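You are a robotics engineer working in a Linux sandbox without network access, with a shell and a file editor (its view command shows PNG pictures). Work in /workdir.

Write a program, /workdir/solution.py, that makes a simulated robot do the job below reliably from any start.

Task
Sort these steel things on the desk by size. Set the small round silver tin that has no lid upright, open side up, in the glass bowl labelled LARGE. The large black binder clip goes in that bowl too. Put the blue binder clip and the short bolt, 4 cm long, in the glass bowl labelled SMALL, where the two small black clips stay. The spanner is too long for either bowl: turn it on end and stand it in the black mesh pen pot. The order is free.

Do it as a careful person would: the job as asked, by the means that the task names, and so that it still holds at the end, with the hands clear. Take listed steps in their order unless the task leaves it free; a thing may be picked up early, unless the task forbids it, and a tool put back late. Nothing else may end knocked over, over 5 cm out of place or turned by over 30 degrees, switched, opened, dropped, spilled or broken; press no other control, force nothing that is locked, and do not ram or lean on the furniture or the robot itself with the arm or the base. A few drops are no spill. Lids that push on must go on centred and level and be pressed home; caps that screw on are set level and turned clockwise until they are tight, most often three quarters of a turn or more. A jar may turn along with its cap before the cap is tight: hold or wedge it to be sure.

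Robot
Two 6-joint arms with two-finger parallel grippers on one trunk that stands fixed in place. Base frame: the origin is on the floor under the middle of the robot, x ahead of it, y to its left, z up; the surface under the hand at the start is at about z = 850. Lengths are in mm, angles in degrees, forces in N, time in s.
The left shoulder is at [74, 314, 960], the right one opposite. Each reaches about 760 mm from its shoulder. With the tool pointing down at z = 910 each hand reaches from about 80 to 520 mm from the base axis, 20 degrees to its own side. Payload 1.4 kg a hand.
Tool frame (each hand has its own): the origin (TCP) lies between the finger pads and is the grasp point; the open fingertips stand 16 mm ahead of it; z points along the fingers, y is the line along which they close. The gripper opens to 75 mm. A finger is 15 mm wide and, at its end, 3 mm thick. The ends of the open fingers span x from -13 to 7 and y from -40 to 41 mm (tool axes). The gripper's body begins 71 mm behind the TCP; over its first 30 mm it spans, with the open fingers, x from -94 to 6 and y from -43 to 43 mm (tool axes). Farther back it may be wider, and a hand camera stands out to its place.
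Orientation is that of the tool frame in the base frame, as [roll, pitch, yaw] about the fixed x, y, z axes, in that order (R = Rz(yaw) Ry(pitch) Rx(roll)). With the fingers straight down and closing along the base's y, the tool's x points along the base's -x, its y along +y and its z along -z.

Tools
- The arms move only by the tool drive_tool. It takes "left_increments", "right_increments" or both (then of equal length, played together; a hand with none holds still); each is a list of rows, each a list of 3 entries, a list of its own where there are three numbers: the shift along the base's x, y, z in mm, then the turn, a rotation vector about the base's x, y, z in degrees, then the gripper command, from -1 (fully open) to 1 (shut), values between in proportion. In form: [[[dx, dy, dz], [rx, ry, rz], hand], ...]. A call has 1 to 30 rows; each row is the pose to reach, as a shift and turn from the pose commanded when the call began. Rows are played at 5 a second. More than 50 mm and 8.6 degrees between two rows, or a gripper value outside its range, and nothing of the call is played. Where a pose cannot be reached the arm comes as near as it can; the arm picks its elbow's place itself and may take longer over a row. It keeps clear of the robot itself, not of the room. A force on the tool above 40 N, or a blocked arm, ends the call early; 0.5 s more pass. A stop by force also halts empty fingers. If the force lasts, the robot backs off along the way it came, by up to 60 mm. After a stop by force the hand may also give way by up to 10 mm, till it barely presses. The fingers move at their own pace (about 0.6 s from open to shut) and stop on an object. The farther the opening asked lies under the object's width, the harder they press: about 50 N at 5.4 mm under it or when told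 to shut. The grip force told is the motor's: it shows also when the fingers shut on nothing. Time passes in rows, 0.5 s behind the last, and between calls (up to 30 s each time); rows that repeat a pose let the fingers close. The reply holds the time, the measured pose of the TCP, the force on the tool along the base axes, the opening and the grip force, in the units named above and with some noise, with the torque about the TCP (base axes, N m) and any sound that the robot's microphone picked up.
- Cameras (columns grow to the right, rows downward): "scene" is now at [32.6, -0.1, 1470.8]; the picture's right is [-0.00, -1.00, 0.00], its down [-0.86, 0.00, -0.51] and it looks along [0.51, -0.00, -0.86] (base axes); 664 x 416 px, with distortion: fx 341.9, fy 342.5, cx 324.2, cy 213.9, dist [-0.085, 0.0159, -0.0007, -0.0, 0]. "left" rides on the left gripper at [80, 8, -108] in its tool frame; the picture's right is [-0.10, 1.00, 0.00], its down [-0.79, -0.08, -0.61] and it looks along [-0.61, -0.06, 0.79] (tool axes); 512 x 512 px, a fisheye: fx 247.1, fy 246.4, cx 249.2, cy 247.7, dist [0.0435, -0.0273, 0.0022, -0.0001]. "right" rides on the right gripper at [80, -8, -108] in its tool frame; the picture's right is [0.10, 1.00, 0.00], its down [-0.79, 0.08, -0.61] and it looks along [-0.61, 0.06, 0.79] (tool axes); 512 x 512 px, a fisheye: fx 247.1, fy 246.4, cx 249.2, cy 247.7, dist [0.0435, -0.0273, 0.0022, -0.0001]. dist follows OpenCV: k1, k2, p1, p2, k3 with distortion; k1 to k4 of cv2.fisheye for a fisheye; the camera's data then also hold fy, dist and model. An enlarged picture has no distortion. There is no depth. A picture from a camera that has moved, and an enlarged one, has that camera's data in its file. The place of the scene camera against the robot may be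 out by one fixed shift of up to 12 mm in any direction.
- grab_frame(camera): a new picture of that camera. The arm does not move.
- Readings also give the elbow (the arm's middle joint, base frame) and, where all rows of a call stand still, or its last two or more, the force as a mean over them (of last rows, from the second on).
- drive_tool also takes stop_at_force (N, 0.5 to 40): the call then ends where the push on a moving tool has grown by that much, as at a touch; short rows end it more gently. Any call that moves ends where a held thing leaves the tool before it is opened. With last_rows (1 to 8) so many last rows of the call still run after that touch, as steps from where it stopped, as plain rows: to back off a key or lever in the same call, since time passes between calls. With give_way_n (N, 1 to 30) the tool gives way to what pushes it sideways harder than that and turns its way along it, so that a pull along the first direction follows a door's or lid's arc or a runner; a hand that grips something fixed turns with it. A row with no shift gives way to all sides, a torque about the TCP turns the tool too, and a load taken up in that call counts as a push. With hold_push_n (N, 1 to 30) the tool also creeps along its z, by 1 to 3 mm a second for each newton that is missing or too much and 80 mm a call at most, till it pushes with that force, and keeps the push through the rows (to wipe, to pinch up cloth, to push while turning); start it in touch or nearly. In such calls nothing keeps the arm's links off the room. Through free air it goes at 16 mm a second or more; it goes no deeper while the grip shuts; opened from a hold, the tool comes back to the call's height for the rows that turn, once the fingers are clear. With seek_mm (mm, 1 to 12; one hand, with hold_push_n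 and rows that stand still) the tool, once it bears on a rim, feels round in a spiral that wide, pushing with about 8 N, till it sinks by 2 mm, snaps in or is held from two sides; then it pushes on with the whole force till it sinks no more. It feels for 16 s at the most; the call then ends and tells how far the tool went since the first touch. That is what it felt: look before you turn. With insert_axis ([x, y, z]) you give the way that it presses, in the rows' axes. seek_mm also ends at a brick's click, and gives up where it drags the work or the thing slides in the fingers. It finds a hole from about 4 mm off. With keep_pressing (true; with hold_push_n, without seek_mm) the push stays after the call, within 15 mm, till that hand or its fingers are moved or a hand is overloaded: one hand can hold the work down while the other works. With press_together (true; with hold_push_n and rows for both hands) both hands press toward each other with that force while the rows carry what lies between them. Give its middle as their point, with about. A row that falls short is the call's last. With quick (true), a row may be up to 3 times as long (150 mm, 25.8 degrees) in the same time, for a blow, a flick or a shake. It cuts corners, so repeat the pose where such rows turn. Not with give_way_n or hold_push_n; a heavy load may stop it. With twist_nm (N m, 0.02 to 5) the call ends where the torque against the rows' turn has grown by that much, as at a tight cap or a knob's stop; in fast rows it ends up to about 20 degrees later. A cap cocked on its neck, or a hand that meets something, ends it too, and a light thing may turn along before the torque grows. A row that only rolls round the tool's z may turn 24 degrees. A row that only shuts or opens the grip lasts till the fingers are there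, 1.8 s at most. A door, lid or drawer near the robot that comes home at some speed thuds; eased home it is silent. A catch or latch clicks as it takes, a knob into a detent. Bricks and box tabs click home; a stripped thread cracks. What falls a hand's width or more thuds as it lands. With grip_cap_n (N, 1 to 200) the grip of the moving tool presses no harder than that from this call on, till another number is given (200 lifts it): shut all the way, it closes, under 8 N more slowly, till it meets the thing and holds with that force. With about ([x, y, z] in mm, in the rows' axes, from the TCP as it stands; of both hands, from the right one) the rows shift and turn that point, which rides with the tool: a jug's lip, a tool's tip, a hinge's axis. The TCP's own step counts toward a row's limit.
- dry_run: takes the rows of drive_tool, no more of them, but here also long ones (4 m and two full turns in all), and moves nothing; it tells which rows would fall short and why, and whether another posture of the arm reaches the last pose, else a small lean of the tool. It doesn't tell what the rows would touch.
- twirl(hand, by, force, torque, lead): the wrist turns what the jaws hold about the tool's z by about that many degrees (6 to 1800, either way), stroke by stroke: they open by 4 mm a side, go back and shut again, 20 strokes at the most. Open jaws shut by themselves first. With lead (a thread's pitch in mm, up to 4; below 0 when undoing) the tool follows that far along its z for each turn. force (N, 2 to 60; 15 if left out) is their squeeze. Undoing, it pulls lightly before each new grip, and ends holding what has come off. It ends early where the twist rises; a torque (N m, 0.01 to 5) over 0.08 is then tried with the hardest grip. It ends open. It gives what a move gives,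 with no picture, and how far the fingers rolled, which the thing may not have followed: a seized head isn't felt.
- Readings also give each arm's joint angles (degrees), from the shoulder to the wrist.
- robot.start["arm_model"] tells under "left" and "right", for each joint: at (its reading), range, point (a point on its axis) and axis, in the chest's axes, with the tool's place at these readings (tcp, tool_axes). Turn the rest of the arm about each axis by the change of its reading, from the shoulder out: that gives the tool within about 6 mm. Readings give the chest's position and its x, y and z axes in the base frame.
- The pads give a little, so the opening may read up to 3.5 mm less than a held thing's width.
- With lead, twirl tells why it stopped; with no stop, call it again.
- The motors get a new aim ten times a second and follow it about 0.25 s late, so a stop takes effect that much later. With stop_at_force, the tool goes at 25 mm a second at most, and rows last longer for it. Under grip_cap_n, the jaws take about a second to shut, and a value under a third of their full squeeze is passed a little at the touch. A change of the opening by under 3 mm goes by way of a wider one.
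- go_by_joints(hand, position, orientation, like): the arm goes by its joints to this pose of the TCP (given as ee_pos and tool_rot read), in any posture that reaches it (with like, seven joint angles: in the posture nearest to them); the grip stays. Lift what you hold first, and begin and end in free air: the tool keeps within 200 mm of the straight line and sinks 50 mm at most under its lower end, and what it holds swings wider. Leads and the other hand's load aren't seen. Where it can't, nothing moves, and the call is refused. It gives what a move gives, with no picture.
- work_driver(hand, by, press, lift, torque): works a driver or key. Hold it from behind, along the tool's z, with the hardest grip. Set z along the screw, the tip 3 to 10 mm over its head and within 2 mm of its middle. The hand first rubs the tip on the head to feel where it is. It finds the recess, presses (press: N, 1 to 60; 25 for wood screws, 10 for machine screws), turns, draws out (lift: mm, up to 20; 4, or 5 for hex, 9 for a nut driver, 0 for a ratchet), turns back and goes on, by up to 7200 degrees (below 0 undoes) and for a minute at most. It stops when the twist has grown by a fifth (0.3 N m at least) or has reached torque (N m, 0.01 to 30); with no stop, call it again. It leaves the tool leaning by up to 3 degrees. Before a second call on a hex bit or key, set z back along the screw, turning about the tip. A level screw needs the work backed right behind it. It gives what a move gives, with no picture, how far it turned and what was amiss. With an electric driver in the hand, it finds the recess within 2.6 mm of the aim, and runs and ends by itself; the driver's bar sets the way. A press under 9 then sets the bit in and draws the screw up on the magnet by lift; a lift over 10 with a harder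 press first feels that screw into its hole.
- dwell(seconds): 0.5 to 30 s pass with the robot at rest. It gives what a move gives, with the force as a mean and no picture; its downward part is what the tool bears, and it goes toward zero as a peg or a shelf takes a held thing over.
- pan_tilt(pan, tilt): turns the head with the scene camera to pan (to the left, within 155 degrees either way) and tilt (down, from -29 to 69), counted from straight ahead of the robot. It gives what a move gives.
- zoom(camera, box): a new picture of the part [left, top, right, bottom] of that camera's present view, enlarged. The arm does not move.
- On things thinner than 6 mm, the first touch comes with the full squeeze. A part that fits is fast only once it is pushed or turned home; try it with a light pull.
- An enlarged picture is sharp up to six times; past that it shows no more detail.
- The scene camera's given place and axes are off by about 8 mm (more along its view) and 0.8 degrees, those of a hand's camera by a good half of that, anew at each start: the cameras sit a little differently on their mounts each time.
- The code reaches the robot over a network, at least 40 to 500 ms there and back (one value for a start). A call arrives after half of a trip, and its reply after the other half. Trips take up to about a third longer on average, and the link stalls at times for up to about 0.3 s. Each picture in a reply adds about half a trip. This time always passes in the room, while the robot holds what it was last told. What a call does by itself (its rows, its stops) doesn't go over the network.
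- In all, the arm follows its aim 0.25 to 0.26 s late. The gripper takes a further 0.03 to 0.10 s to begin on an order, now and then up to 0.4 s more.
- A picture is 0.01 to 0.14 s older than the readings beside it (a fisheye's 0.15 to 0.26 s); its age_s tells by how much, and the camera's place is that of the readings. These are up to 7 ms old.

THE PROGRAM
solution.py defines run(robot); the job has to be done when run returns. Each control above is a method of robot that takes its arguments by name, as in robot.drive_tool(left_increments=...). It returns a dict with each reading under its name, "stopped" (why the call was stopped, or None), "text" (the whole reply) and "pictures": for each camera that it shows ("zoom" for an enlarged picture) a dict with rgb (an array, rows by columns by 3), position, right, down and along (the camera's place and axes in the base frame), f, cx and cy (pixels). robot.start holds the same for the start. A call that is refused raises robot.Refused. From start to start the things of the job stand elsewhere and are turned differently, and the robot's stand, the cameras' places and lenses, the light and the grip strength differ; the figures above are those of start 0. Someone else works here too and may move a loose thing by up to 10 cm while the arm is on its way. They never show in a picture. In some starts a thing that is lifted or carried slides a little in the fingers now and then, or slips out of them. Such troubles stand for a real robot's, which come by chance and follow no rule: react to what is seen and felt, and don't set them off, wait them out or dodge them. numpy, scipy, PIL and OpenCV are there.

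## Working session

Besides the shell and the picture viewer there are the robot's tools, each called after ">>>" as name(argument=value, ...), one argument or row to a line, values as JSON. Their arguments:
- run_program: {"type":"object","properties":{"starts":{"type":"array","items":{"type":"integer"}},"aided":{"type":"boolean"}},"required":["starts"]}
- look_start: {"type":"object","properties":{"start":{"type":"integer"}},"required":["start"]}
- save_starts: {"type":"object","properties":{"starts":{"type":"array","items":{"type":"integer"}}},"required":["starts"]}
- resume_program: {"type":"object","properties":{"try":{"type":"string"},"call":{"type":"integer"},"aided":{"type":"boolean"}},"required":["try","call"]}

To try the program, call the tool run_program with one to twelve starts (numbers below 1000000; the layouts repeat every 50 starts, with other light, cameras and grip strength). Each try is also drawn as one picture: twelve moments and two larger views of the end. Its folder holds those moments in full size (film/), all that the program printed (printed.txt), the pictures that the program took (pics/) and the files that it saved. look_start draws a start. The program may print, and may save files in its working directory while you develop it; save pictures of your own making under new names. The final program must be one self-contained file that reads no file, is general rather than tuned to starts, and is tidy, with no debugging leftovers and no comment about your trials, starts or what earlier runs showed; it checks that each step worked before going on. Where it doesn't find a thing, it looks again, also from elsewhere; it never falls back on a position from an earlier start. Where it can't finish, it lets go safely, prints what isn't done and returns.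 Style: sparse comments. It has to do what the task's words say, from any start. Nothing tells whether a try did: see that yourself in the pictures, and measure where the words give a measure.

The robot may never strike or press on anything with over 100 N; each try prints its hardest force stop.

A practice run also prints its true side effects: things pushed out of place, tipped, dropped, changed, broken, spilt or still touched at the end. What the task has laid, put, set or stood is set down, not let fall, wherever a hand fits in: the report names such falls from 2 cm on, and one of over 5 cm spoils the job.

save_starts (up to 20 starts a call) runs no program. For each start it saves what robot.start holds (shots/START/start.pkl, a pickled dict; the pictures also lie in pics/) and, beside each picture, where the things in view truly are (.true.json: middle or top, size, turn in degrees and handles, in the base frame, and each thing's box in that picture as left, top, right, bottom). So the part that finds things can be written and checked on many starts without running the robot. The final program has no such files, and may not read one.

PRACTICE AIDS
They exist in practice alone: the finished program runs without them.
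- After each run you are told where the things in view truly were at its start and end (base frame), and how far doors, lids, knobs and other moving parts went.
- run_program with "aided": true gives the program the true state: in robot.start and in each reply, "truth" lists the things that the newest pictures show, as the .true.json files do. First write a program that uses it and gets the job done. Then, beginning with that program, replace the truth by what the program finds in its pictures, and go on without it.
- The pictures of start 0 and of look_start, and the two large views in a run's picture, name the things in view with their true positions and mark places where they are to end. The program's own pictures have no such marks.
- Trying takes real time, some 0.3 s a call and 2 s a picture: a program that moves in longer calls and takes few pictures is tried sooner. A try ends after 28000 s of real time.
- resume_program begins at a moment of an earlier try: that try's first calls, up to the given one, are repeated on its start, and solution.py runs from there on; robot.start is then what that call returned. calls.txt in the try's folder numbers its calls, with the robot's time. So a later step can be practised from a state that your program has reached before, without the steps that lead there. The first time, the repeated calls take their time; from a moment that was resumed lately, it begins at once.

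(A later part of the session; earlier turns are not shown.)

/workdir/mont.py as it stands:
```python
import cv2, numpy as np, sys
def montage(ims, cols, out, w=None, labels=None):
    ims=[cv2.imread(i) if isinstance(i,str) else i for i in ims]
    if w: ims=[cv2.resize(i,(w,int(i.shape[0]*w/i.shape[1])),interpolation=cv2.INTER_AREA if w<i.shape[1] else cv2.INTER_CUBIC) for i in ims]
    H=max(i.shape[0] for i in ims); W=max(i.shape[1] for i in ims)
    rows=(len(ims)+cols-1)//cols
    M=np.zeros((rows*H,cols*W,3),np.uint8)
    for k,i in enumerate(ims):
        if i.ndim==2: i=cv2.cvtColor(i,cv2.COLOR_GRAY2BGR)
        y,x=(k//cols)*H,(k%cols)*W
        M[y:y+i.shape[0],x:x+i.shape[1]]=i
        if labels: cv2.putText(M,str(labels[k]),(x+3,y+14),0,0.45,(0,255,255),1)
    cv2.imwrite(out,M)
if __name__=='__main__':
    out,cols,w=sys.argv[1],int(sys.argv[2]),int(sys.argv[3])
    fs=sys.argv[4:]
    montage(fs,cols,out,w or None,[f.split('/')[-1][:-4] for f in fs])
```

```bash
cd /workdir; cat src/p2_vision.py; cat dev/ed.py; ls dev
```

```text
# ---------------------------------------------------------------- vision

class View:
    """A picture with its camera; blind marks the pixels that do not show the room."""

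    def __init__(self, picture):
        self.rgb = picture["rgb"]
        self.eye = np.array(picture["position"], float)
        axes = np.column_stack([picture["right"], picture["down"], picture["along"]])
        self.axes = Rotation.from_matrix(axes).as_matrix()
        self.focal = np.array([picture["f"], picture.get("fy", picture["f"])], float)
        self.middle = np.array([picture["cx"], picture["cy"]], float)
        self.lens = np.array(picture.get("dist", np.zeros(5)), float)
        self.fisheye = picture.get("model") == "fisheye"
        self.bright = np.log(self.rgb.mean(2, dtype=np.float32) + 8)
        self.blind = np.zeros(self.bright.shape, np.uint8)
        if self.fisheye:
            inside = np.zeros_like(self.blind)
            fill_hull(inside, np.argwhere(blur(self.bright, 2) > np.log(40))[:, ::-1], 1)
            self.blind[grow(inside == 0, 6)] = 1

    def moved(self, error, pivot=None):
        """The same picture with its camera shifted by error[:3] and turned by error[3:]."""
        pivot = self.eye if pivot is None else pivot
        other, rotation = copy.copy(self), turn(error[3:])
        other.eye, other.axes = pivot + error[:3] + rotation @ (self.eye - pivot), rotation @ self.axes
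        return other

    def project(self, points):
        local, k = (points - self.eye) @ self.axes, self.lens
        if self.fisheye:
            radius = np.hypot(local[..., 0], local[..., 1]) + 1e-9
            angle = np.arctan2(radius, local[..., 2])
            a2 = np.minimum(angle, 1.25) ** 2
            bent = angle * (1 + a2 * (k[0] + a2 * (k[1] + a2 * (k[2] + a2 * k[3]))))
            flat = local[..., :2] * (bent / radius)[..., None]
        else:
            flat = local[..., :2] / np.maximum(local[..., 2:], 1e-3)
            if k.any():
                r2 = np.minimum((flat ** 2).sum(-1, keepdims=True), 2.5)
                flat = flat * (1 + r2 * (k[0] + r2 * k[1]) + 2 * (flat @ k[3:1:-1])[..., None]) + r2 * k[3:1:-1]
        return flat * self.focal + self.middle

    def hide(self, hulls, margin):
        mask = np.zeros_like(self.blind)
        for points in hulls:
            dense = np.vstack([points, (points[:, None] + points[None]).reshape(-1, 3) / 2])
            dense = dense[unit(dense - self.eye) @ self.axes[:, 2] > 0.2]
            if len(dense):
                fill_hull(mask, self.project(dense), 1)
        self.blind = self.blind | grow(mask, margin)

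    def shows(self, pixels):
        return map_coordinates(self.blind, [pixels[..., 1], pixels[..., 0]], order=0, cval=1) == 0

    def flatten(self, grid, height=DESK):
        """The picture laid onto a level plane, and where that is valid."""
        points = grid.points(height)
        bands = np.array_split(points, 1 + points.size // 200000)
        pixels = np.vstack([np.float32(self.project(band)) for band in bands])
        steep = np.vstack([unit(band - self.eye)[..., 2] < -0.2 for band in bands])
        shrink = grid.step * self.focal[0] / np.linalg.norm((points[0, 0] + points[-1, -1]) / 2 - self.eye)
        source = np.asarray(self.rgb, np.float32)
        rgb = cv2.remap(blur(source, 0.35 * shrink) if shrink > 1.3 else source, pixels, None, cv2.INTER_LINEAR)
        valid = cv2.remap(self.blind, pixels, None, cv2.INTER_NEAREST, borderValue=1) == 0
        return rgb, ~grow(~valid, 1) & steep


def smooth_over(image, weight, sigma):
    """A wide blur that leaves out the pixels without weight."""
    size, shrink = weight.shape[::-1], max(1.0, sigma / 3)
    small = tuple(max(2, int(n / shrink)) for n in size)
    stack = np.dstack([image * (weight[..., None] if image.ndim == 3 else weight), weight]).astype(np.float32)
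    stack = blur(cv2.resize(stack, small, interpolation=cv2.INTER_AREA), sigma / shrink)
    mean = image[weight > 0].mean(0) if weight.any() else 0
    return cv2.resize((stack[..., :-1] + 1e-3 * mean) / (stack[..., -1:] + 1e-3), size).astype(np.float32)


def edge_field(image, floor):
    """Edge strength and direction, the same for light on dark as for dark on light."""
    gx, gy = (cv2.Sobel(image, cv2.CV_32F, *order, scale=0.125) for order in ((1, 0), (0, 1)))
    return np.dstack([gx * gx - gy * gy, 2 * gx * gy]) / (gx * gx + gy * gy + floor ** 2)[..., None]


class Plan:
    """A top view that tells how each pixel stands out from the wood around it."""

    def __init__(self, grid, rgb, valid, eye):
        self.grid, self.rgb, self.valid, self.eye = grid, rgb, valid, eye
        log = np.log(rgb + 6)
        self.bright = log.mean(2)
        tone = np.dstack([self.bright, blur(log[..., 2] - log[..., 0], 0.6 / grid.step),
                          blur(log[..., 0] - log[..., 1], 0.6 / grid.step)])
        warm = valid & (tone[..., 1] <= np.percentile(tone[valid][:, 1], 60)) if valid.any() else ~valid
        wood = np.median(tone[warm], 0)
        for limit in (0.13, 0.08, 0.07):
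            off = np.abs(tone - wood)
            wood = smooth_over(tone, valid & (off[..., 0] < 0.45) & (off[..., 1:].max(2) < limit), 14 / grid.step)
        light, cool, red = np.moveaxis(tone - wood, 2, 0)
        dark = np.clip((-light - 0.4) / 0.35, 0, 1)
        grey = np.maximum(np.clip((cool - 0.05) / 0.1, 0, 1), np.clip((light - 0.15) / 0.15, 0, 1))
        blue = np.clip((cool + red - 0.28) / 0.14, 0, 1) * np.clip((cool - 0.42) / 0.16, 0, 1)
        self.layers = {"dark": dark * (1 - blue), "blue": blue, "pink": np.clip((red - 0.2) / 0.1, 0, 1),
                       "steel": grey * (1 - blue) * np.clip((light + 1.2) / 0.3, 0, 1)}
        self.layers["any"] = np.maximum.reduce([dark, grey, self.layers["pink"]])

    def exclude(self, hulls, margin):
        self.valid = self.valid & ~grow(self.grid.cover(cast(h, self.eye) for h in hulls), margin / self.grid.step)


def stencil(thing, eye, step):
    """Masks of how the thing looks from eye on a raster centred on it."""
    shape = SHAPES[thing.kind]
    flat = [[cast(thing.placed(points), eye) for points in group]
            for group in (shape.parts, shape.wires, shape.faces, shape.holes)]
    reach = np.abs(np.vstack(sum(flat, []))[:, :2] - thing.at[:2]).max(0) + 9
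    grid = Grid.around(thing.at, reach, step)
    body, face, hole = (grid.cover(flat[k]) for k in (0, 2, 3))
    wire = np.zeros(grid.shape, np.uint8)
    cv2.polylines(wire, [np.round(grid.cells(w) * 16).astype(np.int32) for w in flat[1]], False, 1,
                  max(1, round(1.2 / step)), shift=4)
    wire = (wire > 0) & ~body
    beside = cv2.distanceTransform(np.uint8(~body), cv2.DIST_L2, 3) * step * ~(grow(wire, 2 / step) | hole)
    border, margin = (beside > 1.2) & (beside < 3.6), (beside >= 3.6) & (beside < 8)
    edges = edge_field(blur(np.float32(body) + face, max(0.7, 0.6 / step)), 0.15 * step) * ~hole[..., None]
    return body & ~hole, border, margin, wire, edges.astype(np.float32)


def match(plan, kind, centre, shift, yaws):
    """The best fit of a thing's outline within shift of centre, over the given headings."""
    grid, shape = plan.grid, SHAPES[kind]
    slant = np.linalg.norm((centre - plan.eye)[:2]) / (plan.eye[2] - DESK - shape.height)
    reach = int((1.15 * shape.reach + (slant + 0.6) * shape.height + shift + 12) / grid.step)
    middle = np.rint(grid.cells(centre)).astype(int)
    window = np.float32([[1, 0, reach - middle[0]], [0, 1, reach - middle[1]]])

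    def crop(image):
        return cv2.warpAffine(np.float32(image), window, (2 * reach + 1,) * 2, flags=cv2.INTER_NEAREST)

    valid = crop(plan.valid)
    colour, anything = crop(plan.layers[shape.colour]) * valid, crop(plan.layers["any"]) * valid
    edges = edge_field(blur(crop(plan.bright), max(0.7, 0.5 / grid.step)), 0.04 * grid.step)
    edges = np.float32(edges * ~grow(valid == 0, 2)[..., None])
    span, best = int(np.ceil(shift / grid.step)), Thing(kind, centre, 0.0, -1.0)

    def total(image, mask):
        rows, columns = mask.shape[0] // 2 + span, mask.shape[1] // 2 + span
        part = image[reach - rows:reach + rows + 1, reach - columns:reach + columns + 1]
        return cv2.matchTemplate(part, np.float32(mask), cv2.TM_CCORR)

    for yaw in yaws:
        body, border, margin, wire, outline = stencil(Thing(kind, grid.place(middle), yaw), plan.eye, grid.step)
        if max(body.shape) // 2 + span > reach:
            continue
        seen = total(valid, body) / body.sum()
        score = total(colour, body) / body.sum() + total(edges, outline) / np.linalg.norm(outline, axis=2).sum()
        score /= np.maximum(seen, 0.7)
        for layer, ring in ((colour, border), (anything, margin)):
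            score -= total(layer, ring) / np.maximum(total(valid, ring), 0.3 * ring.sum())
        if wire.any():
            score += 0.4 * total(anything + 0.3 * (1 - valid), wire) / wire.sum() - 0.25
        _, top, _, cell = cv2.minMaxLoc(score / 2)
        if top > best.score:
            best = Thing(kind, grid.place(middle + np.array(cell) - span), yaw, top)
            best.seen = seen[cell[1], cell[0]]
    return best


def headings(kind, around=0.0, span=180.0, fineness=1.0):
    if kind == "tin":
        return [0.0]
    step = fineness * 150 / SHAPES[kind].reach
    count = int(np.ceil(span / step))
    return around + np.arange(-count, count + (span < 180)) * span / count


def search(plan, kind, plausible):
    """Likely places of a thing in a plan."""
    shape, step = SHAPES[kind], plan.grid.step
    area = stencil(Thing(kind, DESK * UP), 1e4 * UP, 1.0)[0].sum()
    mask = ((plan.layers[shape.colour] > 0.5) & plan.valid).astype(np.uint8)
    _, labels, stats, _ = cv2.connectedComponentsWithStats(cv2.morphologyEx(mask, cv2.MORPH_CLOSE, np.ones((5, 5))))
    found = []
    for label, (left, top, width, height, size) in enumerate(stats[1:], 1):
        centre = plan.grid.place([left + width / 2, top + height / 2])
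        extent = max(width, height) * step
        if 0.2 * area < size * step ** 2 < area + 4500 and extent < 300 and plausible(kind, centre):
            spare = extent / 2 - (shape.reach if kind == "spanner" else 0)
            thing = match(plan, kind, centre, abs(spare) + 12, headings(kind, fineness=2))
            covered = grow(plan.grid.cover(cast(hull, plan.eye) for hull in thing.hulls()), 3 / step)
            thing.stray = ((labels == label) & ~covered).sum() * step ** 2 / area  #D
            if shape.colour != "steel":
                thing.score -= 0.5 * min(((labels == label) & ~covered).sum() * step ** 2 / area, 1)
            found.append(thing)
    return found


def rim_points(view, vessel, reach, count=90):
    """Where the dark line of a rim lies: model points, pixels, normals, and the share in view."""
    radius, height, width = RIMS[vessel.kind]
    points = circle(vessel.at + height * UP, radius, count)
    pixels = view.project(points)
    tangent = unit(np.roll(pixels, -1, 0) - np.roll(pixels, 1, 0))
    normal = tangent[:, ::-1] * [1, -1]
    scale = view.focal[0] / np.linalg.norm(points.mean(0) - view.eye)
    line, reach = max(width * scale, 1.6), max(reach * scale, 1.5)
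    flank = int(round(2 * line))
    offsets = np.arange(-int(2 * reach) - flank - 1, int(2 * reach) + flank + 2) / 2
    probes = pixels[:, None] + offsets[:, None] * normal[:, None]
    profile = np.mean([map_coordinates(view.bright, np.moveaxis(probes + k * tangent[:, None], 2, 0)[::-1],
                                       order=1, mode="nearest") for k in (-1, 0, 1)], 0)
    profile = gaussian_filter1d(profile, line / 2, axis=1)
    before, after = profile[:, :-2 * flank], profile[:, 2 * flank:]
    depth = 0.6 * np.minimum(before, after) + 0.2 * (before + after) - profile[:, flank:-flank]
    peak = depth[:, 1:-1].argmax(1) + 1
    a, b, c = (depth[np.arange(count), peak + k] for k in (-1, 0, 1))
    offset = offsets[flank + peak] + 0.25 * np.clip((a - c) / (a - 2 * b + c - 1e-9), -1, 1)
    visible = view.shows(probes[:, [0, len(offsets) // 2, -1]]).all(1) & (view.eye[2] > points[0, 2] + 10)
    good = visible & (b > 0.12) & (b >= np.maximum(a, c))
    return points[good], (pixels + offset[:, None] * normal)[good], normal[good] / scale, visible.mean()


def fit_rim(view, vessel, reaches=(8, 4, 2, 2)):
    """The vessel moved onto its rim in the picture; its score is the share of the visible rim found."""
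    vessel = Thing(vessel.kind, vessel.at)
    for reach in reaches:
        points, pixels, normals, vessel.seen = rim_points(view, vessel, reach)
        if len(points) < 10:
            vessel.score = 0.0
            return vessel
        centre = vessel.at + RIMS[vessel.kind][1] * UP

        def misfit(x):
            moved = points + [x[0], x[1], 0] + (points - centre) * x[2] / 50
            return np.append(((view.project(moved) - pixels) * normals).sum(1), x * [0.02, 0.02, 0.5])

        fit = least_squares(misfit, np.zeros(3), loss="cauchy", f_scale=reach / 4)
        vessel.at = vessel.at + [*fit.x[:2], 0]
        vessel.score = (np.abs(fit.fun[:-3]) < 1.2).sum() / (90 * vessel.seen)
    return vessel


def find_rims(plan, kind, count):
    """Candidate places of a kind of vessel, from the round dark lines in a plan."""
    radius, height, width = RIMS[kind]
    step, zoom = plan.grid.step, (plan.eye[2] - DESK) / (plan.eye[2] - DESK - height)
    size = 2 * int(width * zoom / step) + 3
    lines = np.minimum(cv2.morphologyEx(plan.bright, cv2.MORPH_BLACKHAT, np.ones((size, size))), 0.5) * plan.valid
    rows, columns = np.indices((2 * int((radius * zoom + 14) / step) + 1,) * 2)
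    distance = np.hypot(rows - rows.mean(), columns - columns.mean()) * step
    votes = np.full(lines.shape, -1, np.float32)
    for stretch in (0.955, 0.97, 0.985, 1.0, 1.015, 1.03, 1.045):
        off = distance - radius * zoom * stretch
        ring, outside = np.abs(off) < 1.2, np.abs(off - 6) < 1.5
        votes = np.maximum(votes, cv2.filter2D(lines, -1, np.float32(ring / ring.sum() - outside / outside.sum())))
    found = []
    for _ in range(count):
        cell = cv2.minMaxLoc(votes)[3]
        cv2.circle(votes, cell, int(25 / step), -1, -1)
        found.append(Thing(kind, cast(plan.grid.place(cell), plan.eye, DESK + height) - height * UP))
    return found


def grain(bright, mask, scale):
    """Band-passed brightness with its contrast evened out."""
    mask = mask.astype(np.float32)
    near, far = (blur(bright * mask, s) / (blur(mask, s) + 1e-4) for s in (scale, 3.5 * scale))
    detail = (near - far) * mask
    return detail / np.sqrt(blur(detail * detail, 4 * scale) + 0.006 ** 2)


def stitch(tiles):
    """Joins enlarged pictures of one camera into a single view that looks straight down."""
    grid = Grid((240, -640), (840, 640), 0.7)
    total, weight = np.zeros((*grid.shape, 3), np.float32), np.zeros(grid.shape, np.float32)
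    for tile in tiles:
        rgb, valid = tile.flatten(grid)
        share = np.minimum(cv2.distanceTransform(valid.astype(np.uint8), cv2.DIST_L2, 3), 40) ** 2
        total += rgb * share[..., None]
        weight += share
    eye = tiles[0].eye
    focal, (column, row) = (eye[2] - DESK) / grid.step, grid.cells(eye)
    view = View({"rgb": total / (weight[..., None] + 1e-6), "position": eye, "right": (1, 0, 0), "down": (0, -1, 0),
                 "along": (0, 0, -1), "f": focal, "fy": -focal, "cx": column, "cy": row})
    view.blind[weight == 0] = 1
    return view


def level(view, vessels):
    """The error in the camera's height and tilt, from the known sizes of the rims."""
    x = np.zeros(3 + 2 * len(vessels))

    def unpack(x):
        return np.array([0, 0, x[0], x[1], x[2], 0]), np.pad(x[3:].reshape(-1, 2), ((0, 0), (0, 1)))

    for reach in (5, 3, 2, 1.5):
        error, shifts = unpack(x)
        rims = [rim_points(view.moved(error), Thing(vessel.kind, vessel.at + shift), reach, 180)
                for vessel, shift in zip(vessels, shifts)]

        def misfit(trial):
            error, moved = unpack(trial)
            camera = view.moved(error)
            parts = [((camera.project(points + shift) - pixels) * normals).sum(1)
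                     for (points, pixels, normals, _), shift in zip(rims, moved - shifts)]
            return np.concatenate(parts + [trial[:3] * [0.01, 0.15, 0.15]])

        x = least_squares(misfit, x, loss="cauchy", f_scale=reach / 5).x
    return unpack(x)[0]


def front_edge(plan, vessels):
    """The line x = offset + slope * y of the desk's front edge."""
    points = plan.grid.points()
    x, y = points[0, :, 0], points[:, 0, 1]
    step = gaussian_filter1d(plan.bright, 1.5 / plan.grid.step, axis=1, order=1)
    step *= ~grow(~plan.valid, 8) & (x < min(v.at[0] for v in vessels) - 50)
    rows, best = np.flatnonzero(np.abs(y) < 400)[::4], (-1.0, 0.0, 0.0)
    for slope in np.linspace(-0.06, 0.06, 41):
        columns = np.rint(np.arange(len(x)) + slope * y[rows, None] / plan.grid.step).astype(int)
        profile = np.median(step[rows[:, None], np.clip(columns, 0, len(x) - 1)], 0)
        best = max(best, (profile.max(), x[profile.argmax()], slope))
    return best[1:]


class Atlas:
    """The desk as the scene camera sees it, against which the hand cameras are placed."""

    def __init__(self, plan, depth, vessels):
        self.grid, self.eye, self.vessels, self.bright = plan.grid, plan.eye, vessels, blur(plan.bright, 0.8)
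        self.usable = plan.valid & (depth > -8) & (plan.grid.points()[..., 0] < max(v.at[0] for v in vessels) + 50)
        self.bare = self.usable & ~grow((blur(plan.layers["any"], 1.0) > 0.4) & (depth > 8), 5)

    def overlay(self, view, step, known):
        """The map and the picture on one raster, and where each is fit for comparing."""
        centre = view.eye + view.axes[:, 2] * [80, 80, 0]
        grid = Grid.around(centre, min(300, 2 * (view.eye[2] - DESK)), step)
        points = grid.points()
        rgb, seen = view.flatten(grid)
        seen &= (unit(points - view.eye)[..., 2] < -0.42) & (rgb.min(2) < 250)
        cells = self.grid.cells(points).astype(np.float32)
        known = cv2.remap(np.uint8(known), cells, None, cv2.INTER_NEAREST) > 0
        for mask, eye in ((seen, view.eye), (known, self.eye)):
            mask &= ~grow(grid.cover(cast(hull, eye) for v in self.vessels for hull in v.hulls()), 6 / step)
        return points, cv2.remap(self.bright, cells, None, cv2.INTER_LINEAR), known, np.log(rgb + 6).mean(2), seen

    def locate(self, views, shift=60, step=4):
        """The views, each shifted to where it fits the map best, the best first."""
        fits, span = [], int(shift / step)
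        for view in views:
            _, mapped, known, pictured, seen = self.overlay(view, step, self.usable)
            a, b = np.pad(grain(mapped, known, 1.2), span), grain(pictured, seen, 1.2)
            overlap = cv2.matchTemplate(np.pad(known, span).astype(np.float32), seen.astype(np.float32), cv2.TM_CCORR)
            _, top, _, cell = cv2.minMaxLoc(cv2.matchTemplate(a, b, cv2.TM_CCORR) / np.sqrt(overlap + 500))
            fits.append((top, view.moved(np.pad((np.array(cell) - span) * float(step), (0, 4)))))
        return [view for _, view in sorted(fits, key=lambda fit: -fit[0])]

    def register(self, view, step=2):
        """The view moved onto the map by wood grain and rims, the information on its pose, and the fit."""
        for scale, reach in ((4, 6), (3, 5), (2, 4), (1.4, 3), (1, 2), (1, 1.5), (1, 1.5)):
            points, mapped, known, pictured, seen = self.overlay(view, step, self.usable if scale > 1.5 else self.bare)
            both = known & seen
            a, b = grain(mapped, both, scale), grain(pictured, both, scale)
            inner = ~grow(~both, 1)
            if inner.sum() < 800:
                return view, None, 0.0
            rays = points[inner] - view.eye
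            motion = np.concatenate([np.broadcast_to(np.eye(3), (len(rays), 3, 3)),
                                     np.radians(np.cross(np.eye(3), rays[:, None]))], 1)
            motion = motion[..., :2] - motion[..., 2:] * (rays[:, :2] / rays[:, 2:])[:, None]
            slope = (motion @ np.dstack(np.gradient((a + b) / (2 * step))[::-1])[inner][..., None])[..., 0]
            weight = 1 / (1 + 4 * blur((b - a) ** 2, 3 * scale)[inner]) ** 2 / (1.8 * scale ** 2)
            rims = [rim_points(view, vessel, reach, 60)[:3] for vessel in self.vessels]
            rim, pixels, normals = (np.vstack(part) for part in zip(*rims))
            off = [((view.moved(e).project(rim) - pixels) * normals).sum(1) for e in np.eye(7, 6, -1) * 0.01]
            slope = np.vstack([slope, (np.column_stack(off[1:]) - off[0][:, None]) / 0.01])
            weight = np.append(weight, 1.5 / (1 + (3 * off[0] / reach) ** 2))
            information = slope.T @ (slope * weight[:, None]) + 0.01 * np.eye(6)
            view = view.moved(np.linalg.solve(information, slope.T @ (weight * np.append((b - a)[inner], -off[0]))))
        return view, information, np.corrcoef(a[inner], b[inner])[0, 1]
def sub(f,a,b,n=1):
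    f='/workdir/src/'+[x for x in __import__('os').listdir('/workdir/src') if x.startswith(f)][0]
    s=open(f).read(); assert s.count(a)>=1,(f,a); assert n==0 or s.count(a)==n,(f,a,s.count(a)); open(f,'w').write(s.replace(a,b))
def between(f,a,b,new):
    f='/workdir/src/'+[x for x in __import__('os').listdir('/workdir/src') if x.startswith(f)][0]
    s=open(f).read(); i=s.index(a); j=len(s) if b is None else s.index(b,i); open(f,'w').write(s[:i]+new+s[j:])
a1.py
a10.py
a2.py
a3.py
a4.py
a5.py
a6.py
a7.py
a8.py
a9.py
aims
aims.py
att.py
base0.py
behind.py
bumps.py
cover.py
devhead.py
drophook.py
drophook0.py
e24.py
e27.py
ed.py
ends.py
endsf.py
exp1.py
exp2.py
far.py
grips.py
held
hook_held.py
hook_ov.py
hook_sight.py
kv.py
lg.sh
lib.py
mem.py
mem2.py
models.py
models2.py
models3.py
models4.py
models5.py
movers.py
moves.py
oom338.py
picreplay.py
poses.pkl
poses2.pkl
rec.py
replay.py
runs
s1.py
s2.py
s3.py
s4.py
s5.py
s6.py
same.py
same2.py
sg.py
sight
sight.py
sol_028.py
stall.py
stall2.py
states
stress.py
stress2.py
sw.py
sw2.py
t1.py
t10.py
t11.py
t12.py
t13.py
t2.py
t20.py
t21.py
t22.py
t23.py
t3.py
t5.py
t6.py
t7.py
t8.py
t9.py
```

```bash
cd /workdir; ls runs/039_start427/pics | grep png | tail -30; cd runs/039_start427/pics; python3 /workdir/mont.py /workdir/v/a.png 3 620 402_right.png 403_zoom.png 406_right.png 407_zoom.png 433_zoom.png 386_right.png
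```

```text
294_right.png
304_zoom.png
305_zoom.png
306_zoom.png
307_zoom.png
308_zoom.png
309_zoom.png
310_zoom.png
315_right.png
316_zoom.png
320_right.png
340_right.png
341_zoom.png
344_right.png
366_right.png
369_zoom.png
370_zoom.png
371_zoom.png
372_zoom.png
373_zoom.png
374_zoom.png
375_zoom.png
381_right.png
382_zoom.png
385_right.png
402_right.png
403_zoom.png
406_right.png
407_zoom.png
433_zoom.png[ WARN:0@0.048] global loadsave.cpp:275 findDecoder imread_('386_right.png'): can't open/read file: check file path/integrity
Traceback (most recent call last):
  File "/workdir/mont.py", line 17, in <module>
    montage(fs,cols,out,w or None,[f.split('/')[-1][:-4] for f in fs])
    ~~~~~~~^^^^^^^^^^^^^^^^^^^^^^^^^^^^^^^^^^^^^^^^^^^^^^^^^^^^^^^^^^^
  File "/workdir/mont.py", line 4, in montage
    if w: ims=[cv2.resize(i,(w,int(i.shape[0]*w/i.shape[1])),interpolation=cv2.INTER_AREA if w<i.shape[1] else cv2.INTER_CUBIC) for i in ims]
                                   ^^^^^^^
AttributeError: 'NoneType' object has no attribute 'shape'
```

```bash
cd /workdir/runs/039_start427/pics; python3 /workdir/mont.py /workdir/v/a.png 3 620 402_right.png 406_right.png 385_right.png 403_zoom.png 407_zoom.png 433_zoom.png; cat /workdir/runs/039_start427/printed.txt; grep -n "pick\|nudge" /tmp/rp_039_start427/dev.txt
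```

```text
Looking again: the bolt is not where it was.
71:#0  pick tin left c6 ypr(-60 32 0) o60 -> c22 ypr(-30 32 0) o46 gap6 [ 3.1 25.  25.   9.1 -5.2]
131:#0  pick large clip left c2 ypr(50 16 0) o60 -> c68 ypr(-40 22 10) o38 gap4 [16.5 -4.5  1.4 -8.4 20.3]
190:#0  pick blue clip right c9 ypr(-108 -10 5) o47 -> c25 ypr(80 -0 -10) o25 gap6 [  4.6   9.5   1.1   0.  -26. ]
249:#0  pick bolt right c14 ypr(81 -0 -10) o20 -> c33 ypr(-40 32 -10) o13 gap6 [  9.9   6.    7.8  -9.9 -24. ]
266:#0  pick bolt right c3 ypr(106 24 0) o35 -> c28 ypr(-40 32 -10) o13 gap5 [  3.    6.5   6.5  -9.9 -24. ]
324:#0  pick spanner right c0 ypr(96 8 0) o41 -> c4 ypr(40 87 -4) o45 gap19
```

View /workdir/v/a.png

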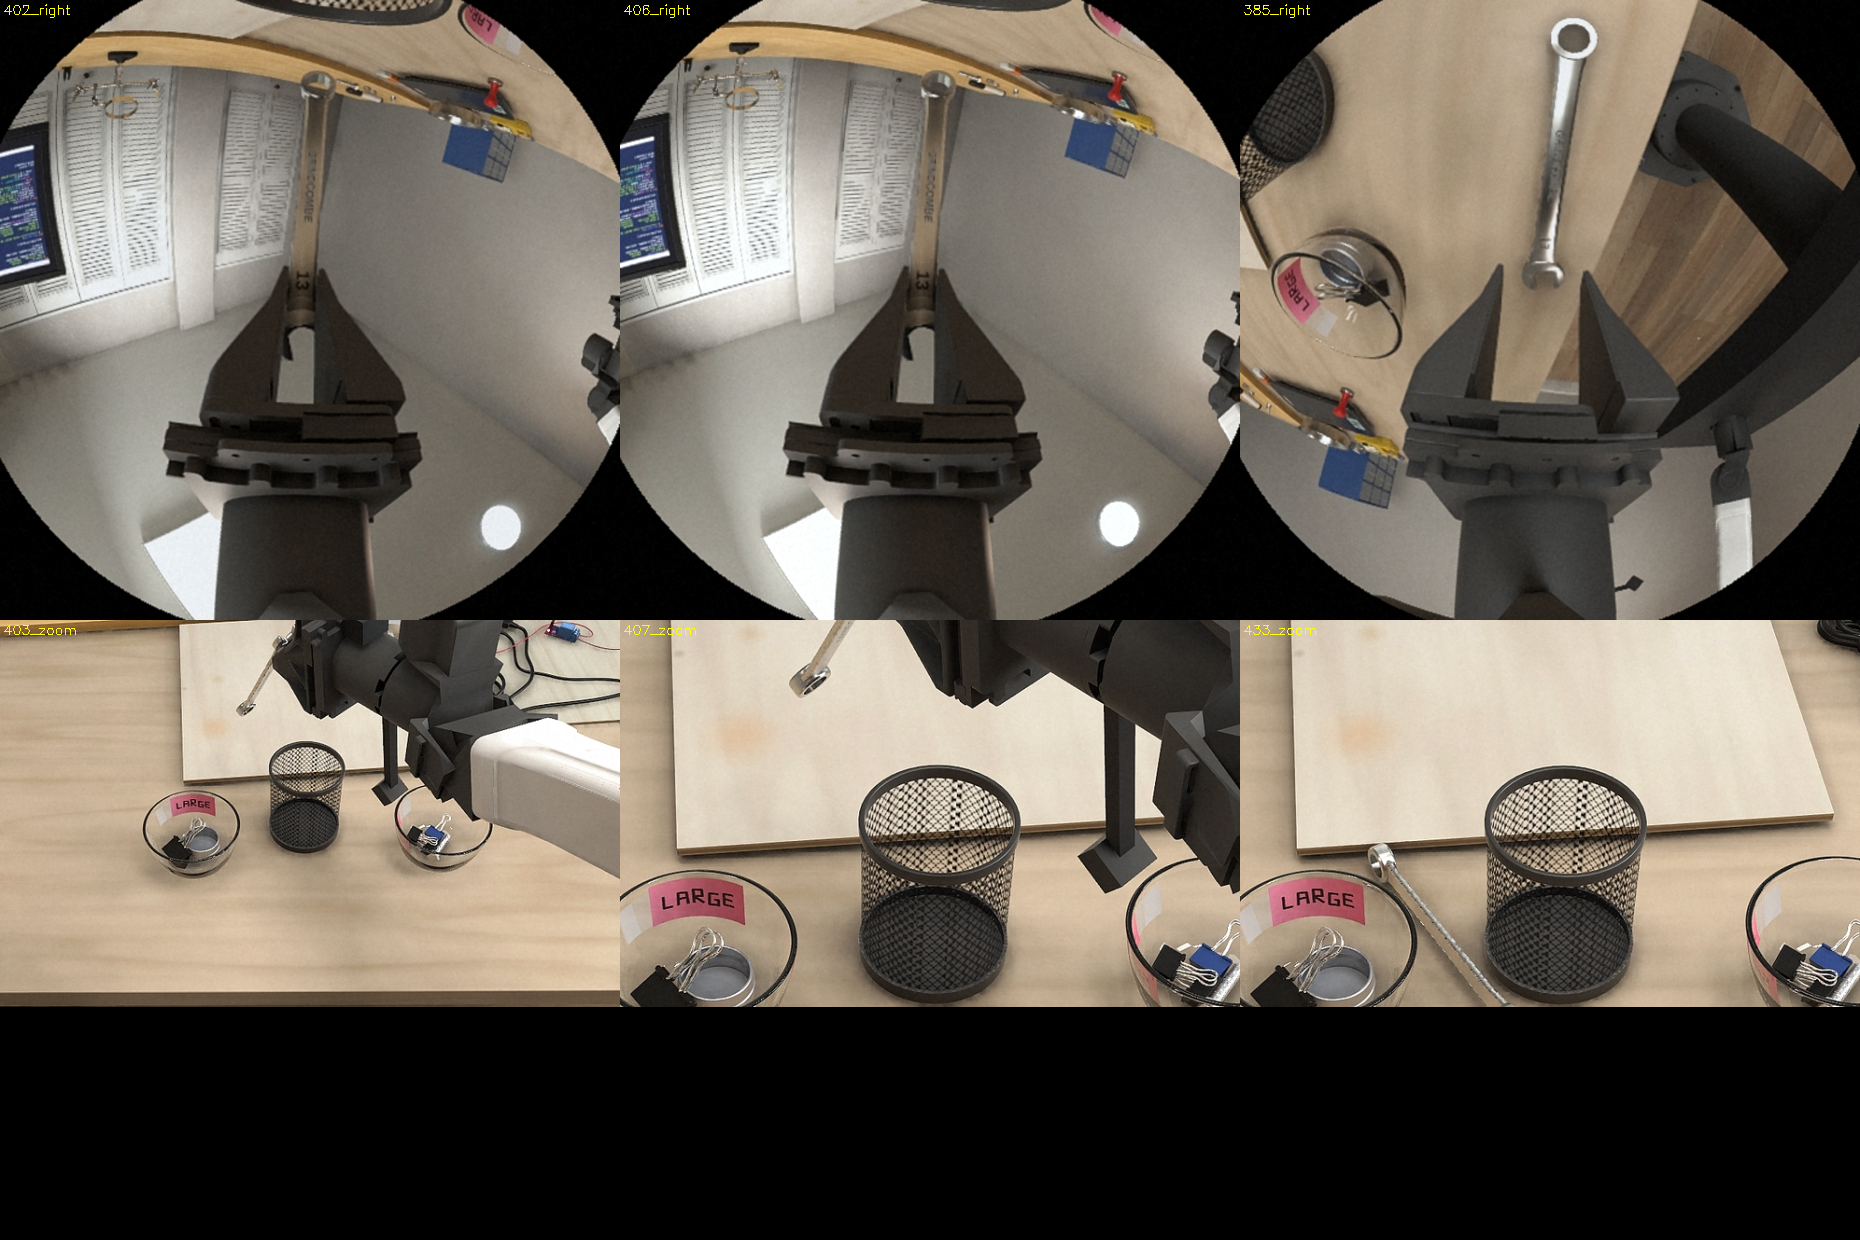

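```bash
cd /workdir; grep -H "^SQUEEZE" final_*.py src_*/p6_job.py dev/sol_028.py 2>/dev/null; ls dev/held | grep spanner | tr '\n' ' '; cat dev/sw2.py; cat dev/rec.py; cat dev/devhead.py; cat dev/lg.sh; ls runs | cut -c1-3 | uniq -c | tr '\n' ' '
```

```text
final_023.py:SQUEEZE = {"tin": 25, "large clip": 30, "blue clip": 25, "bolt": 35, "spanner": 30}
final_027.py:SQUEEZE = {"tin": 25, "large clip": 30, "blue clip": 25, "bolt": 35, "spanner": 30}
final_036.py:SQUEEZE = {"tin": 25, "large clip": 30, "blue clip": 25, "bolt": 35, "spanner": 30}
final_039.py:SQUEEZE = {"tin": 25, "large clip": 30, "blue clip": 25, "bolt": 35, "spanner": 30}
src_007/p6_job.py:SQUEEZE = {"tin": 25, "large clip": 30, "blue clip": 25, "bolt": 35, "spanner": 200}
src_008/p6_job.py:SQUEEZE = {"tin": 25, "large clip": 30, "blue clip": 25, "bolt": 35, "spanner": 200}
src_011/p6_job.py:SQUEEZE = {"tin": 25, "large clip": 30, "blue clip": 25, "bolt": 35, "spanner": 30}
src_018/p6_job.py:SQUEEZE = {"tin": 25, "large clip": 30, "blue clip": 25, "bolt": 35, "spanner": 30}
src_019/p6_job.py:SQUEEZE = {"tin": 25, "large clip": 30, "blue clip": 25, "bolt": 35, "spanner": 30}
src_021/p6_job.py:SQUEEZE = {"tin": 25, "large clip": 30, "blue clip": 25, "bolt": 35, "spanner": 30}
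src_027/p6_job.py:SQUEEZE = {"tin": 25, "large clip": 30, "blue clip": 25, "bolt": 35, "spanner": 30}
src_034/p6_job.py:SQUEEZE = {"tin": 25, "large clip": 30, "blue clip": 25, "bolt": 35, "spanner": 30}
src_036/p6_job.py:SQUEEZE = {"tin": 25, "large clip": 30, "blue clip": 25, "bolt": 35, "spanner": 30}
src_039/p6_job.py:SQUEEZE = {"tin": 25, "large clip": 30, "blue clip": 25, "bolt": 35, "spanner": 30}
dev/sol_028.py:SQUEEZE = {"tin": 25, "large clip": 30, "blue clip": 25, "bolt": 35, "spanner": 30}
023_start26_5_spanner.pkl 023_start27_5_spanner.pkl 023_start30_5_spanner.pkl 023_start31_5_spanner.pkl 023_start32_5_spanner.pkl 023_start33_5_spanner.pkl 023_start34_5_spanner.pkl 023_start35_5_spanner.pkl 027_start38_5_spanner.pkl 027_start39_5_spanner.pkl 027_start40_5_spanner.pkl 027_start41_5_spanner.pkl 027_start42_5_spanner.pkl 027_start43_5_spanner.pkl 027_start44_5_spanner.pkl 027_start45_5_spanner.pkl 027_start46_5_spanner.pkl 027_start48_5_spanner.pkl 027_start49_5_spanner.pkl 039_start427_5_spanner.pkl from sw import *
ims=[]
for name,d,scene,empty,load in cases():
    desk=Desk(None); desk.vessels={'pot':Thing('pot',d['vessels']['pot'])}; desk.empty_pot=empty; desk.view_pot=lambda:scene
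    pose=(d['p'],d['R']); out=[carried(h,*pose) for h in hand_hulls(d['width'])+[CAMERA_HULL]]
    print(name,end=' '); t0=time.time(); a=desk.swing(load,pose,out)
    print('   ',a,[desk.swing(load.swung(x),pose,out) for x in (-14,-7,7,14)] if not globals().update(LEVEL=0) else 0); LEVEL=1
    grid,ch,known=desk.compare_pot(scene); im=np.uint8(np.minimum(ch,.25)*1000*known); ims.append(label(cv2.cvtColor(np.ascontiguousarray(im.T[::-1,::-1]),cv2.COLOR_GRAY2BGR),name))
tile(ims,6,'a.png')
import sys,pickle,glob,numpy as np,cv2
np.set_printoptions(linewidth=220,suppress=True,precision=1)
def load(run):
    d=glob.glob('/workdir/runs/%s*'%run)[0]
    return pickle.load(open(d+'/rec.pkl','rb'))
if __name__=='__main__':
    st,rec,kept=load(sys.argv[1])
    for k in range(int(sys.argv[2]),int(sys.argv[3])+1):
        name,kw,r=rec[k-1]
        print('#',k,name,{a:b for a,b in kw.items() if 'incr' not in a})
        for a,b in kw.items():
            if 'incr' in a:
                side=a.split('_')[0]
                for row in (b if len(sys.argv)>4 else b[-1:]): print('     ',len(b),np.array(row[0]),np.array(row[1]),round(row[2],2))
                if isinstance(r,dict): print('   ->',r[side+'_ee_pos'],r[side+'_tool_rot'],'F',r[side+'_contact_force'],'w',r[side+'_width'],'q',r[side+'_joint angles'],r['stopped'])


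# ---- development only
import pickle, time, traceback, os
_LOG = open('dev.txt', 'w'); _KEPT = []; _REC = []; _T0 = time.process_time()
np.set_printoptions(linewidth=200, suppress=True, precision=1)
def note(*a, level=1):
    print(('#%d ' % len(_REC)) + ' ' * 6 * (level - 1), *a, file=_LOG, flush=True)
def describe(m):
    a = Rotation.from_matrix(m.R @ DOWNWARD).as_euler('ZXY', degrees=True)
    return 'c%.0f ypr(%.0f %.0f %.0f) o%.0f' % (m.cost, a[0], -a[2], a[1], m.opening) + (' gap%.0f' % m.gap if hasattr(m, 'gap') else '') + (' ' + str(np.array(m.info)) if hasattr(m, 'info') else '')
def keep(tag, view, *more):
    v = copy.copy(view); v.rgb = cv2.imencode('.png', np.clip(view.rgb + 0.0, 0, 255).round().astype(np.uint8))[1]; v.bright = None; v.blind = np.packbits(v.blind > 0)
    _KEPT.append((tag, len(_REC), vars(v), [vars(m) if isinstance(m, Thing) else None for m in more]))
def truth_check(job):
    note('survey', {k: v.at[:2].round().tolist() for k, v in job.desk.vessels.items()}, {k: (v.at[:2].round().tolist(), round(float(v.yaw)), round(v.score, 2)) for k, v in job.desk.things.items()})
class Recorder:
    def __init__(s, robot):
        s.r = robot; s.start = robot.start; s.Refused = robot.Refused
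        if 'left' not in s.start.get('pictures', {}):
            s.start = dict(s.start); s.start['pictures'] = {c: robot.grab_frame(camera=c)['pictures'][c] for c in ('left', 'right')}
        import builtins
        def pr(*a, **k):
            builtins.print(*a, **k)
            if 'file' not in k: builtins.print('#%d !!' % len(_REC), *a, file=_LOG, flush=True)
        globals()['print'] = pr
    def __getattr__(s, name):
        def call(**k):
            try: r = getattr(s.r, name)(**k)
            except s.Refused as e:
                _REC.append((name, k, str(e))); raise
            c = {a: b for a, b in r.items() if a != 'pictures'}
            c['pictures'] = {a: {**p, 'rgb': cv2.imencode('.png', p['rgb'])[1]} for a, p in r.get('pictures', {}).items()}
            _REC.append((name, k, c)); return r
        return call
    def finish(s):
        note('cpu', round(time.process_time() - _T0), 'clock', [r[2].get('clock') for r in _REC if isinstance(r[2], dict) and 'clock' in r[2]][-1])
        pickle.dump((s.start, _REC, _KEPT), open('rec.pkl', 'wb'))
_run = run
def run(robot):
    try: _run(robot)
    except Exception:
        note(traceback.format_exc()); pickle.dump((robot.start, _REC, _KEPT), open('rec.pkl', 'wb')); raise
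#!/bin/bash
grep -v -e refit -e '   lower' -e 'search' -e ' rest' -e ' near ' -e ' look ' -e ' vessel ' -e ' tips' runs/$1/dev.txt | sed "s/np.float64//g; s/'//g"
      1 002       1 003       3 004       1 005       1 006       1 007       6 008       7 009       8 010       8 011       1 012       1 013       1 014       6 015       6 016       4 017       6 018       3 019      10 020       8 021       2 022      12 023       3 024       1 025       5 026      12 027       2 028       3 031       1 032       1 033      12 034       1 035      12 036      12 037       1 038      12 039 
```

```bash
cd /workdir; grep -r "swing" runs/*/dev.txt 2>/dev/null | cut -c1-120 | head -60; ls runs/034*/ | head -30; cat runs/039_start427/pics/407_zoom.json; echo; cat runs/039_start427/pics/406_right.json
```

```text
runs/031_start76/dev.txt:#98    swing 12 0.8 -0.13 31
runs/031_start76/dev.txt:#106    swing 2 0.82 0.65 31
runs/031_start93/dev.txt:#97    swing -12 0.77 -0.09 31
runs/031_start93/dev.txt:#105    swing 0 0.73 0.73 31
runs/031_start94/dev.txt:#121    swing 12 0.78 -0.06 31
runs/031_start94/dev.txt:#129    swing 0 0.8 0.8 31
runs/033_start47/dev.txt:#359    swing 0 0.83 0.83 31
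runs/034_start302/dev.txt:#373    swing -4 0.77 0.53 31
runs/034_start303/dev.txt:#362    swing -2 0.79 0.73 31
runs/034_start304/dev.txt:#346    swing -4 0.78 0.32 31
runs/034_start306/dev.txt:#354    swing -2 0.79 0.62 31
runs/034_start329/dev.txt:#337    swing -2 0.76 0.66 31
runs/034_start336/dev.txt:#395    swing -2 0.82 0.72 31
runs/034_start337/dev.txt:#354    swing -2 0.61 0.6 31
runs/034_start344/dev.txt:#349    swing 0 0.86 0.86 31
runs/034_start345/dev.txt:#362    swing -2 0.8 0.52 31
runs/034_start347/dev.txt:#359    swing -2 0.87 0.82 31
runs/034_start348/dev.txt:#368    swing 2 0.71 0.65 31
runs/035_start338/dev.txt:#303    swing -14 0.73 -0.31 31
runs/035_start338/dev.txt:#312    swing 2 0.84 0.72 31
runs/038_start420/dev.txt:#339    swing -2 0.84 0.74 31
runs/034_start302/:
calls.txt
dev.txt
film
film.png
pics
printed.txt
rec.pkl
solution.py

runs/034_start303/:
calls.txt
dev.txt
film
film.png
pics
printed.txt
rec.pkl
solution.py

runs/034_start304/:
calls.txt
dev.txt
film
film.png
pics
printed.txt
rec.pkl
solution.py

{"position": [41.7, 0.1, 1480.2], "right": [0.0017, -1.0, 0.0], "down": [-0.7988, -0.0013, -0.6016], "along": [0.6016, 0.001, -0.7988], "f": 1636.5, "cx": 246.3, "cy": 506.7, "age_s": 0.051}
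{"position": [542.8, -114.9, 1021.4], "right": [-0.6523, 0.7331, -0.1927], "down": [-0.5607, -0.2957, 0.7734], "along": [0.51, 0.6125, 0.6039], "f": 247.1, "cx": 249.2, "cy": 247.7, "fy": 246.4, "dist": [0.0435, -0.0273, 0.0022, -0.0001], "model": "fisheye", "age_s": 0.235}
```

```bash
cd /workdir; cat dev/sw.py; cat dev/lib.py; cat > dev/overpot.py <<'E'
import sys,glob,os,cv2,numpy as np
sys.path.insert(0,'/workdir')
from mont import montage
runs=sorted(glob.glob('/workdir/runs/03[679]_*'))
H=[];Z=[];N=[]
for r in runs:
    fs=sorted(glob.glob(r+'/pics/*.png'))
    H.append(fs[-3]);Z.append(fs[-2]);N.append(r[-3:])
montage(H,9,'/workdir/v/a.png',210,N); montage(Z,6,'/workdir/v/b.png',315,N)
E
python3 dev/overpot.py
```

```text
from lib import *
import json,os
def obj(cls,d):
    o=cls.__new__(cls); o.__dict__.update(d); return o
def pic(f):
    d=json.load(open(f[:-3]+'json')); d['rgb']=cv2.imread(f)[...,::-1].copy(); return d
def cases():
    for f in sorted(glob.glob('/workdir/dev/held/*spanner.pkl')):
        d=pickle.load(open(f,'rb')); run='_'.join(os.path.basename(f).split('_')[:2]); scene=obj(View,d['scene'])
        zs=sorted(glob.glob(f'/workdir/runs/{run}/pics/*zoom.png'))
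        k=[i for i in range(len(zs))[::-1] if abs(json.load(open(zs[i][:-3]+'json'))['f']-scene.focal[0])<1e-3 and np.array_equal(cv2.imread(zs[i])[...,::-1],scene.rgb)][0]
        raw=View(pic(zs[k])); err=np.append(scene.eye-raw.eye,turn_between(scene.axes,raw.axes))
        fs=[json.load(open(z[:-3]+'json'))['f'] for z in zs]; j=[i for i in range(k) if fs[i]>1500][-1]
        yield os.path.basename(f)[:-12],d,scene,View(pic(zs[j])).moved(err),obj(Load,d['load'])
def draw(view,hulls,z=1):
    im=np.ascontiguousarray(np.uint8(view.rgb)[...,::-1]); im=cv2.resize(im,None,fx=z,fy=z,interpolation=cv2.INTER_CUBIC)
    for h in hulls:
        c=(view.project(h)+.5)*z-.5; cv2.polylines(im,[cv2.convexHull(np.round(c*16).astype(np.int32))],True,(0,255,0),1,cv2.LINE_AA,4)
    return im
if __name__=='__main__':
    ims=[]
    for name,d,scene,empty,load in cases():
        im=draw(scene,[carried(h,d['p'],d['R']) for h in load.hulls],2); c=(scene.project(d['p']+d['R']@load.centre)*2).astype(int)
        im=cv2.copyMakeBorder(im,300,300,300,300,0); ims.append(label(im[c[1]+300-160:c[1]+300+240,c[0]+300-130:c[0]+300+130],name)); print(name,scene.focal,empty.focal,empty.rgb.shape)
    tile(ims,7,'a.png')
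import sys,glob,pickle,time
sys.path.insert(0,'/workdir')
from mont import montage
for _f in sorted(glob.glob('/workdir/src/p*.py')):
    exec(compile(open(_f).read(),_f,'exec'))
np.set_printoptions(linewidth=200,suppress=True,precision=1)
NAMES={'tin':'silver disc tin','large clip':'large binder clip','blue clip':'blue binder clip','bolt':'small bolt','spanner':'spanner','pot':'pen pot','bowl':'glass bowl'}
def show(plan,things=(),scale=1,img=None):
    im=np.clip(plan.rgb[...,::-1],0,255).astype(np.uint8).copy() if img is None else img
    im[~plan.valid]=im[~plan.valid]//2
    im=cv2.resize(im,None,fx=scale,fy=scale,interpolation=cv2.INTER_CUBIC)
    for t in things:
        hs=[circle(t.at+RIMS[t.kind][1]*UP,RIMS[t.kind][0],48)] if t.kind in RIMS else t.hulls()
        for h in hs:
            c=(plan.grid.cells(cast(h,plan.eye))+.5)*scale-.5
            cv2.polylines(im,[cv2.convexHull(np.round(c*16).astype(np.int32))],True,(0,255,0),1,cv2.LINE_AA,4)
    return np.ascontiguousarray(im.transpose(1,0,2)[::-1,::-1])
def note(*a,level=1):
    if level<=LEVEL: print(*a)
LEVEL=1
def unkeep(d):
    v=View.__new__(View); v.__dict__.update(d); v.rgb=cv2.imdecode(d['rgb'],1); v.bright=np.log(v.rgb.mean(2,dtype=np.float32)+8)
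    v.blind=np.unpackbits(d['blind'])[:v.bright.size].reshape(v.bright.shape); return v
def unthing(d):
    t=Thing.__new__(Thing); t.__dict__.update(d); return t
def tile(ims,cols,name,size=None):
    if size: ims=[cv2.resize(i,size,interpolation=cv2.INTER_AREA) for i in ims]
    h=max(i.shape[0] for i in ims); w=max(i.shape[1] for i in ims); rows=-(-len(ims)//cols)
    out=np.zeros((rows*h,cols*w,3),np.uint8)
    for k,i in enumerate(ims): out[k//cols*h:k//cols*h+i.shape[0],k%cols*w:k%cols*w+i.shape[1]]=i if i.ndim==3 else i[...,None]
    cv2.imwrite('/workdir/v/'+name,out)
def label(im,t):
    im=np.ascontiguousarray(im); cv2.putText(im,t,(3,14),0,0.5,(0,0,0),3); cv2.putText(im,t,(3,14),0,0.5,(0,255,255),1); return im
def keep(*a): pass
def state(name):
    class U(pickle.Unpickler):
        def persistent_load(s,p): return None
        def find_class(s,mod,n): return globals()[n] if mod=='sol' else super().find_class(mod,n)
    return U(open(glob.glob('/workdir/dev/states/%s*'%name)[0],'rb')).load()
def describe(m):
    a = Rotation.from_matrix(m.R @ DOWNWARD).as_euler('ZXY', degrees=True)
    return 'c%.0f ypr(%.0f %.0f %.0f) o%.0f' % (m.cost, a[0], -a[2], a[1], m.opening) + (' gap%.0f' % m.gap if hasattr(m, 'gap') else '') + (' ' + str(np.array(m.info)) if hasattr(m, 'info') else '')
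```

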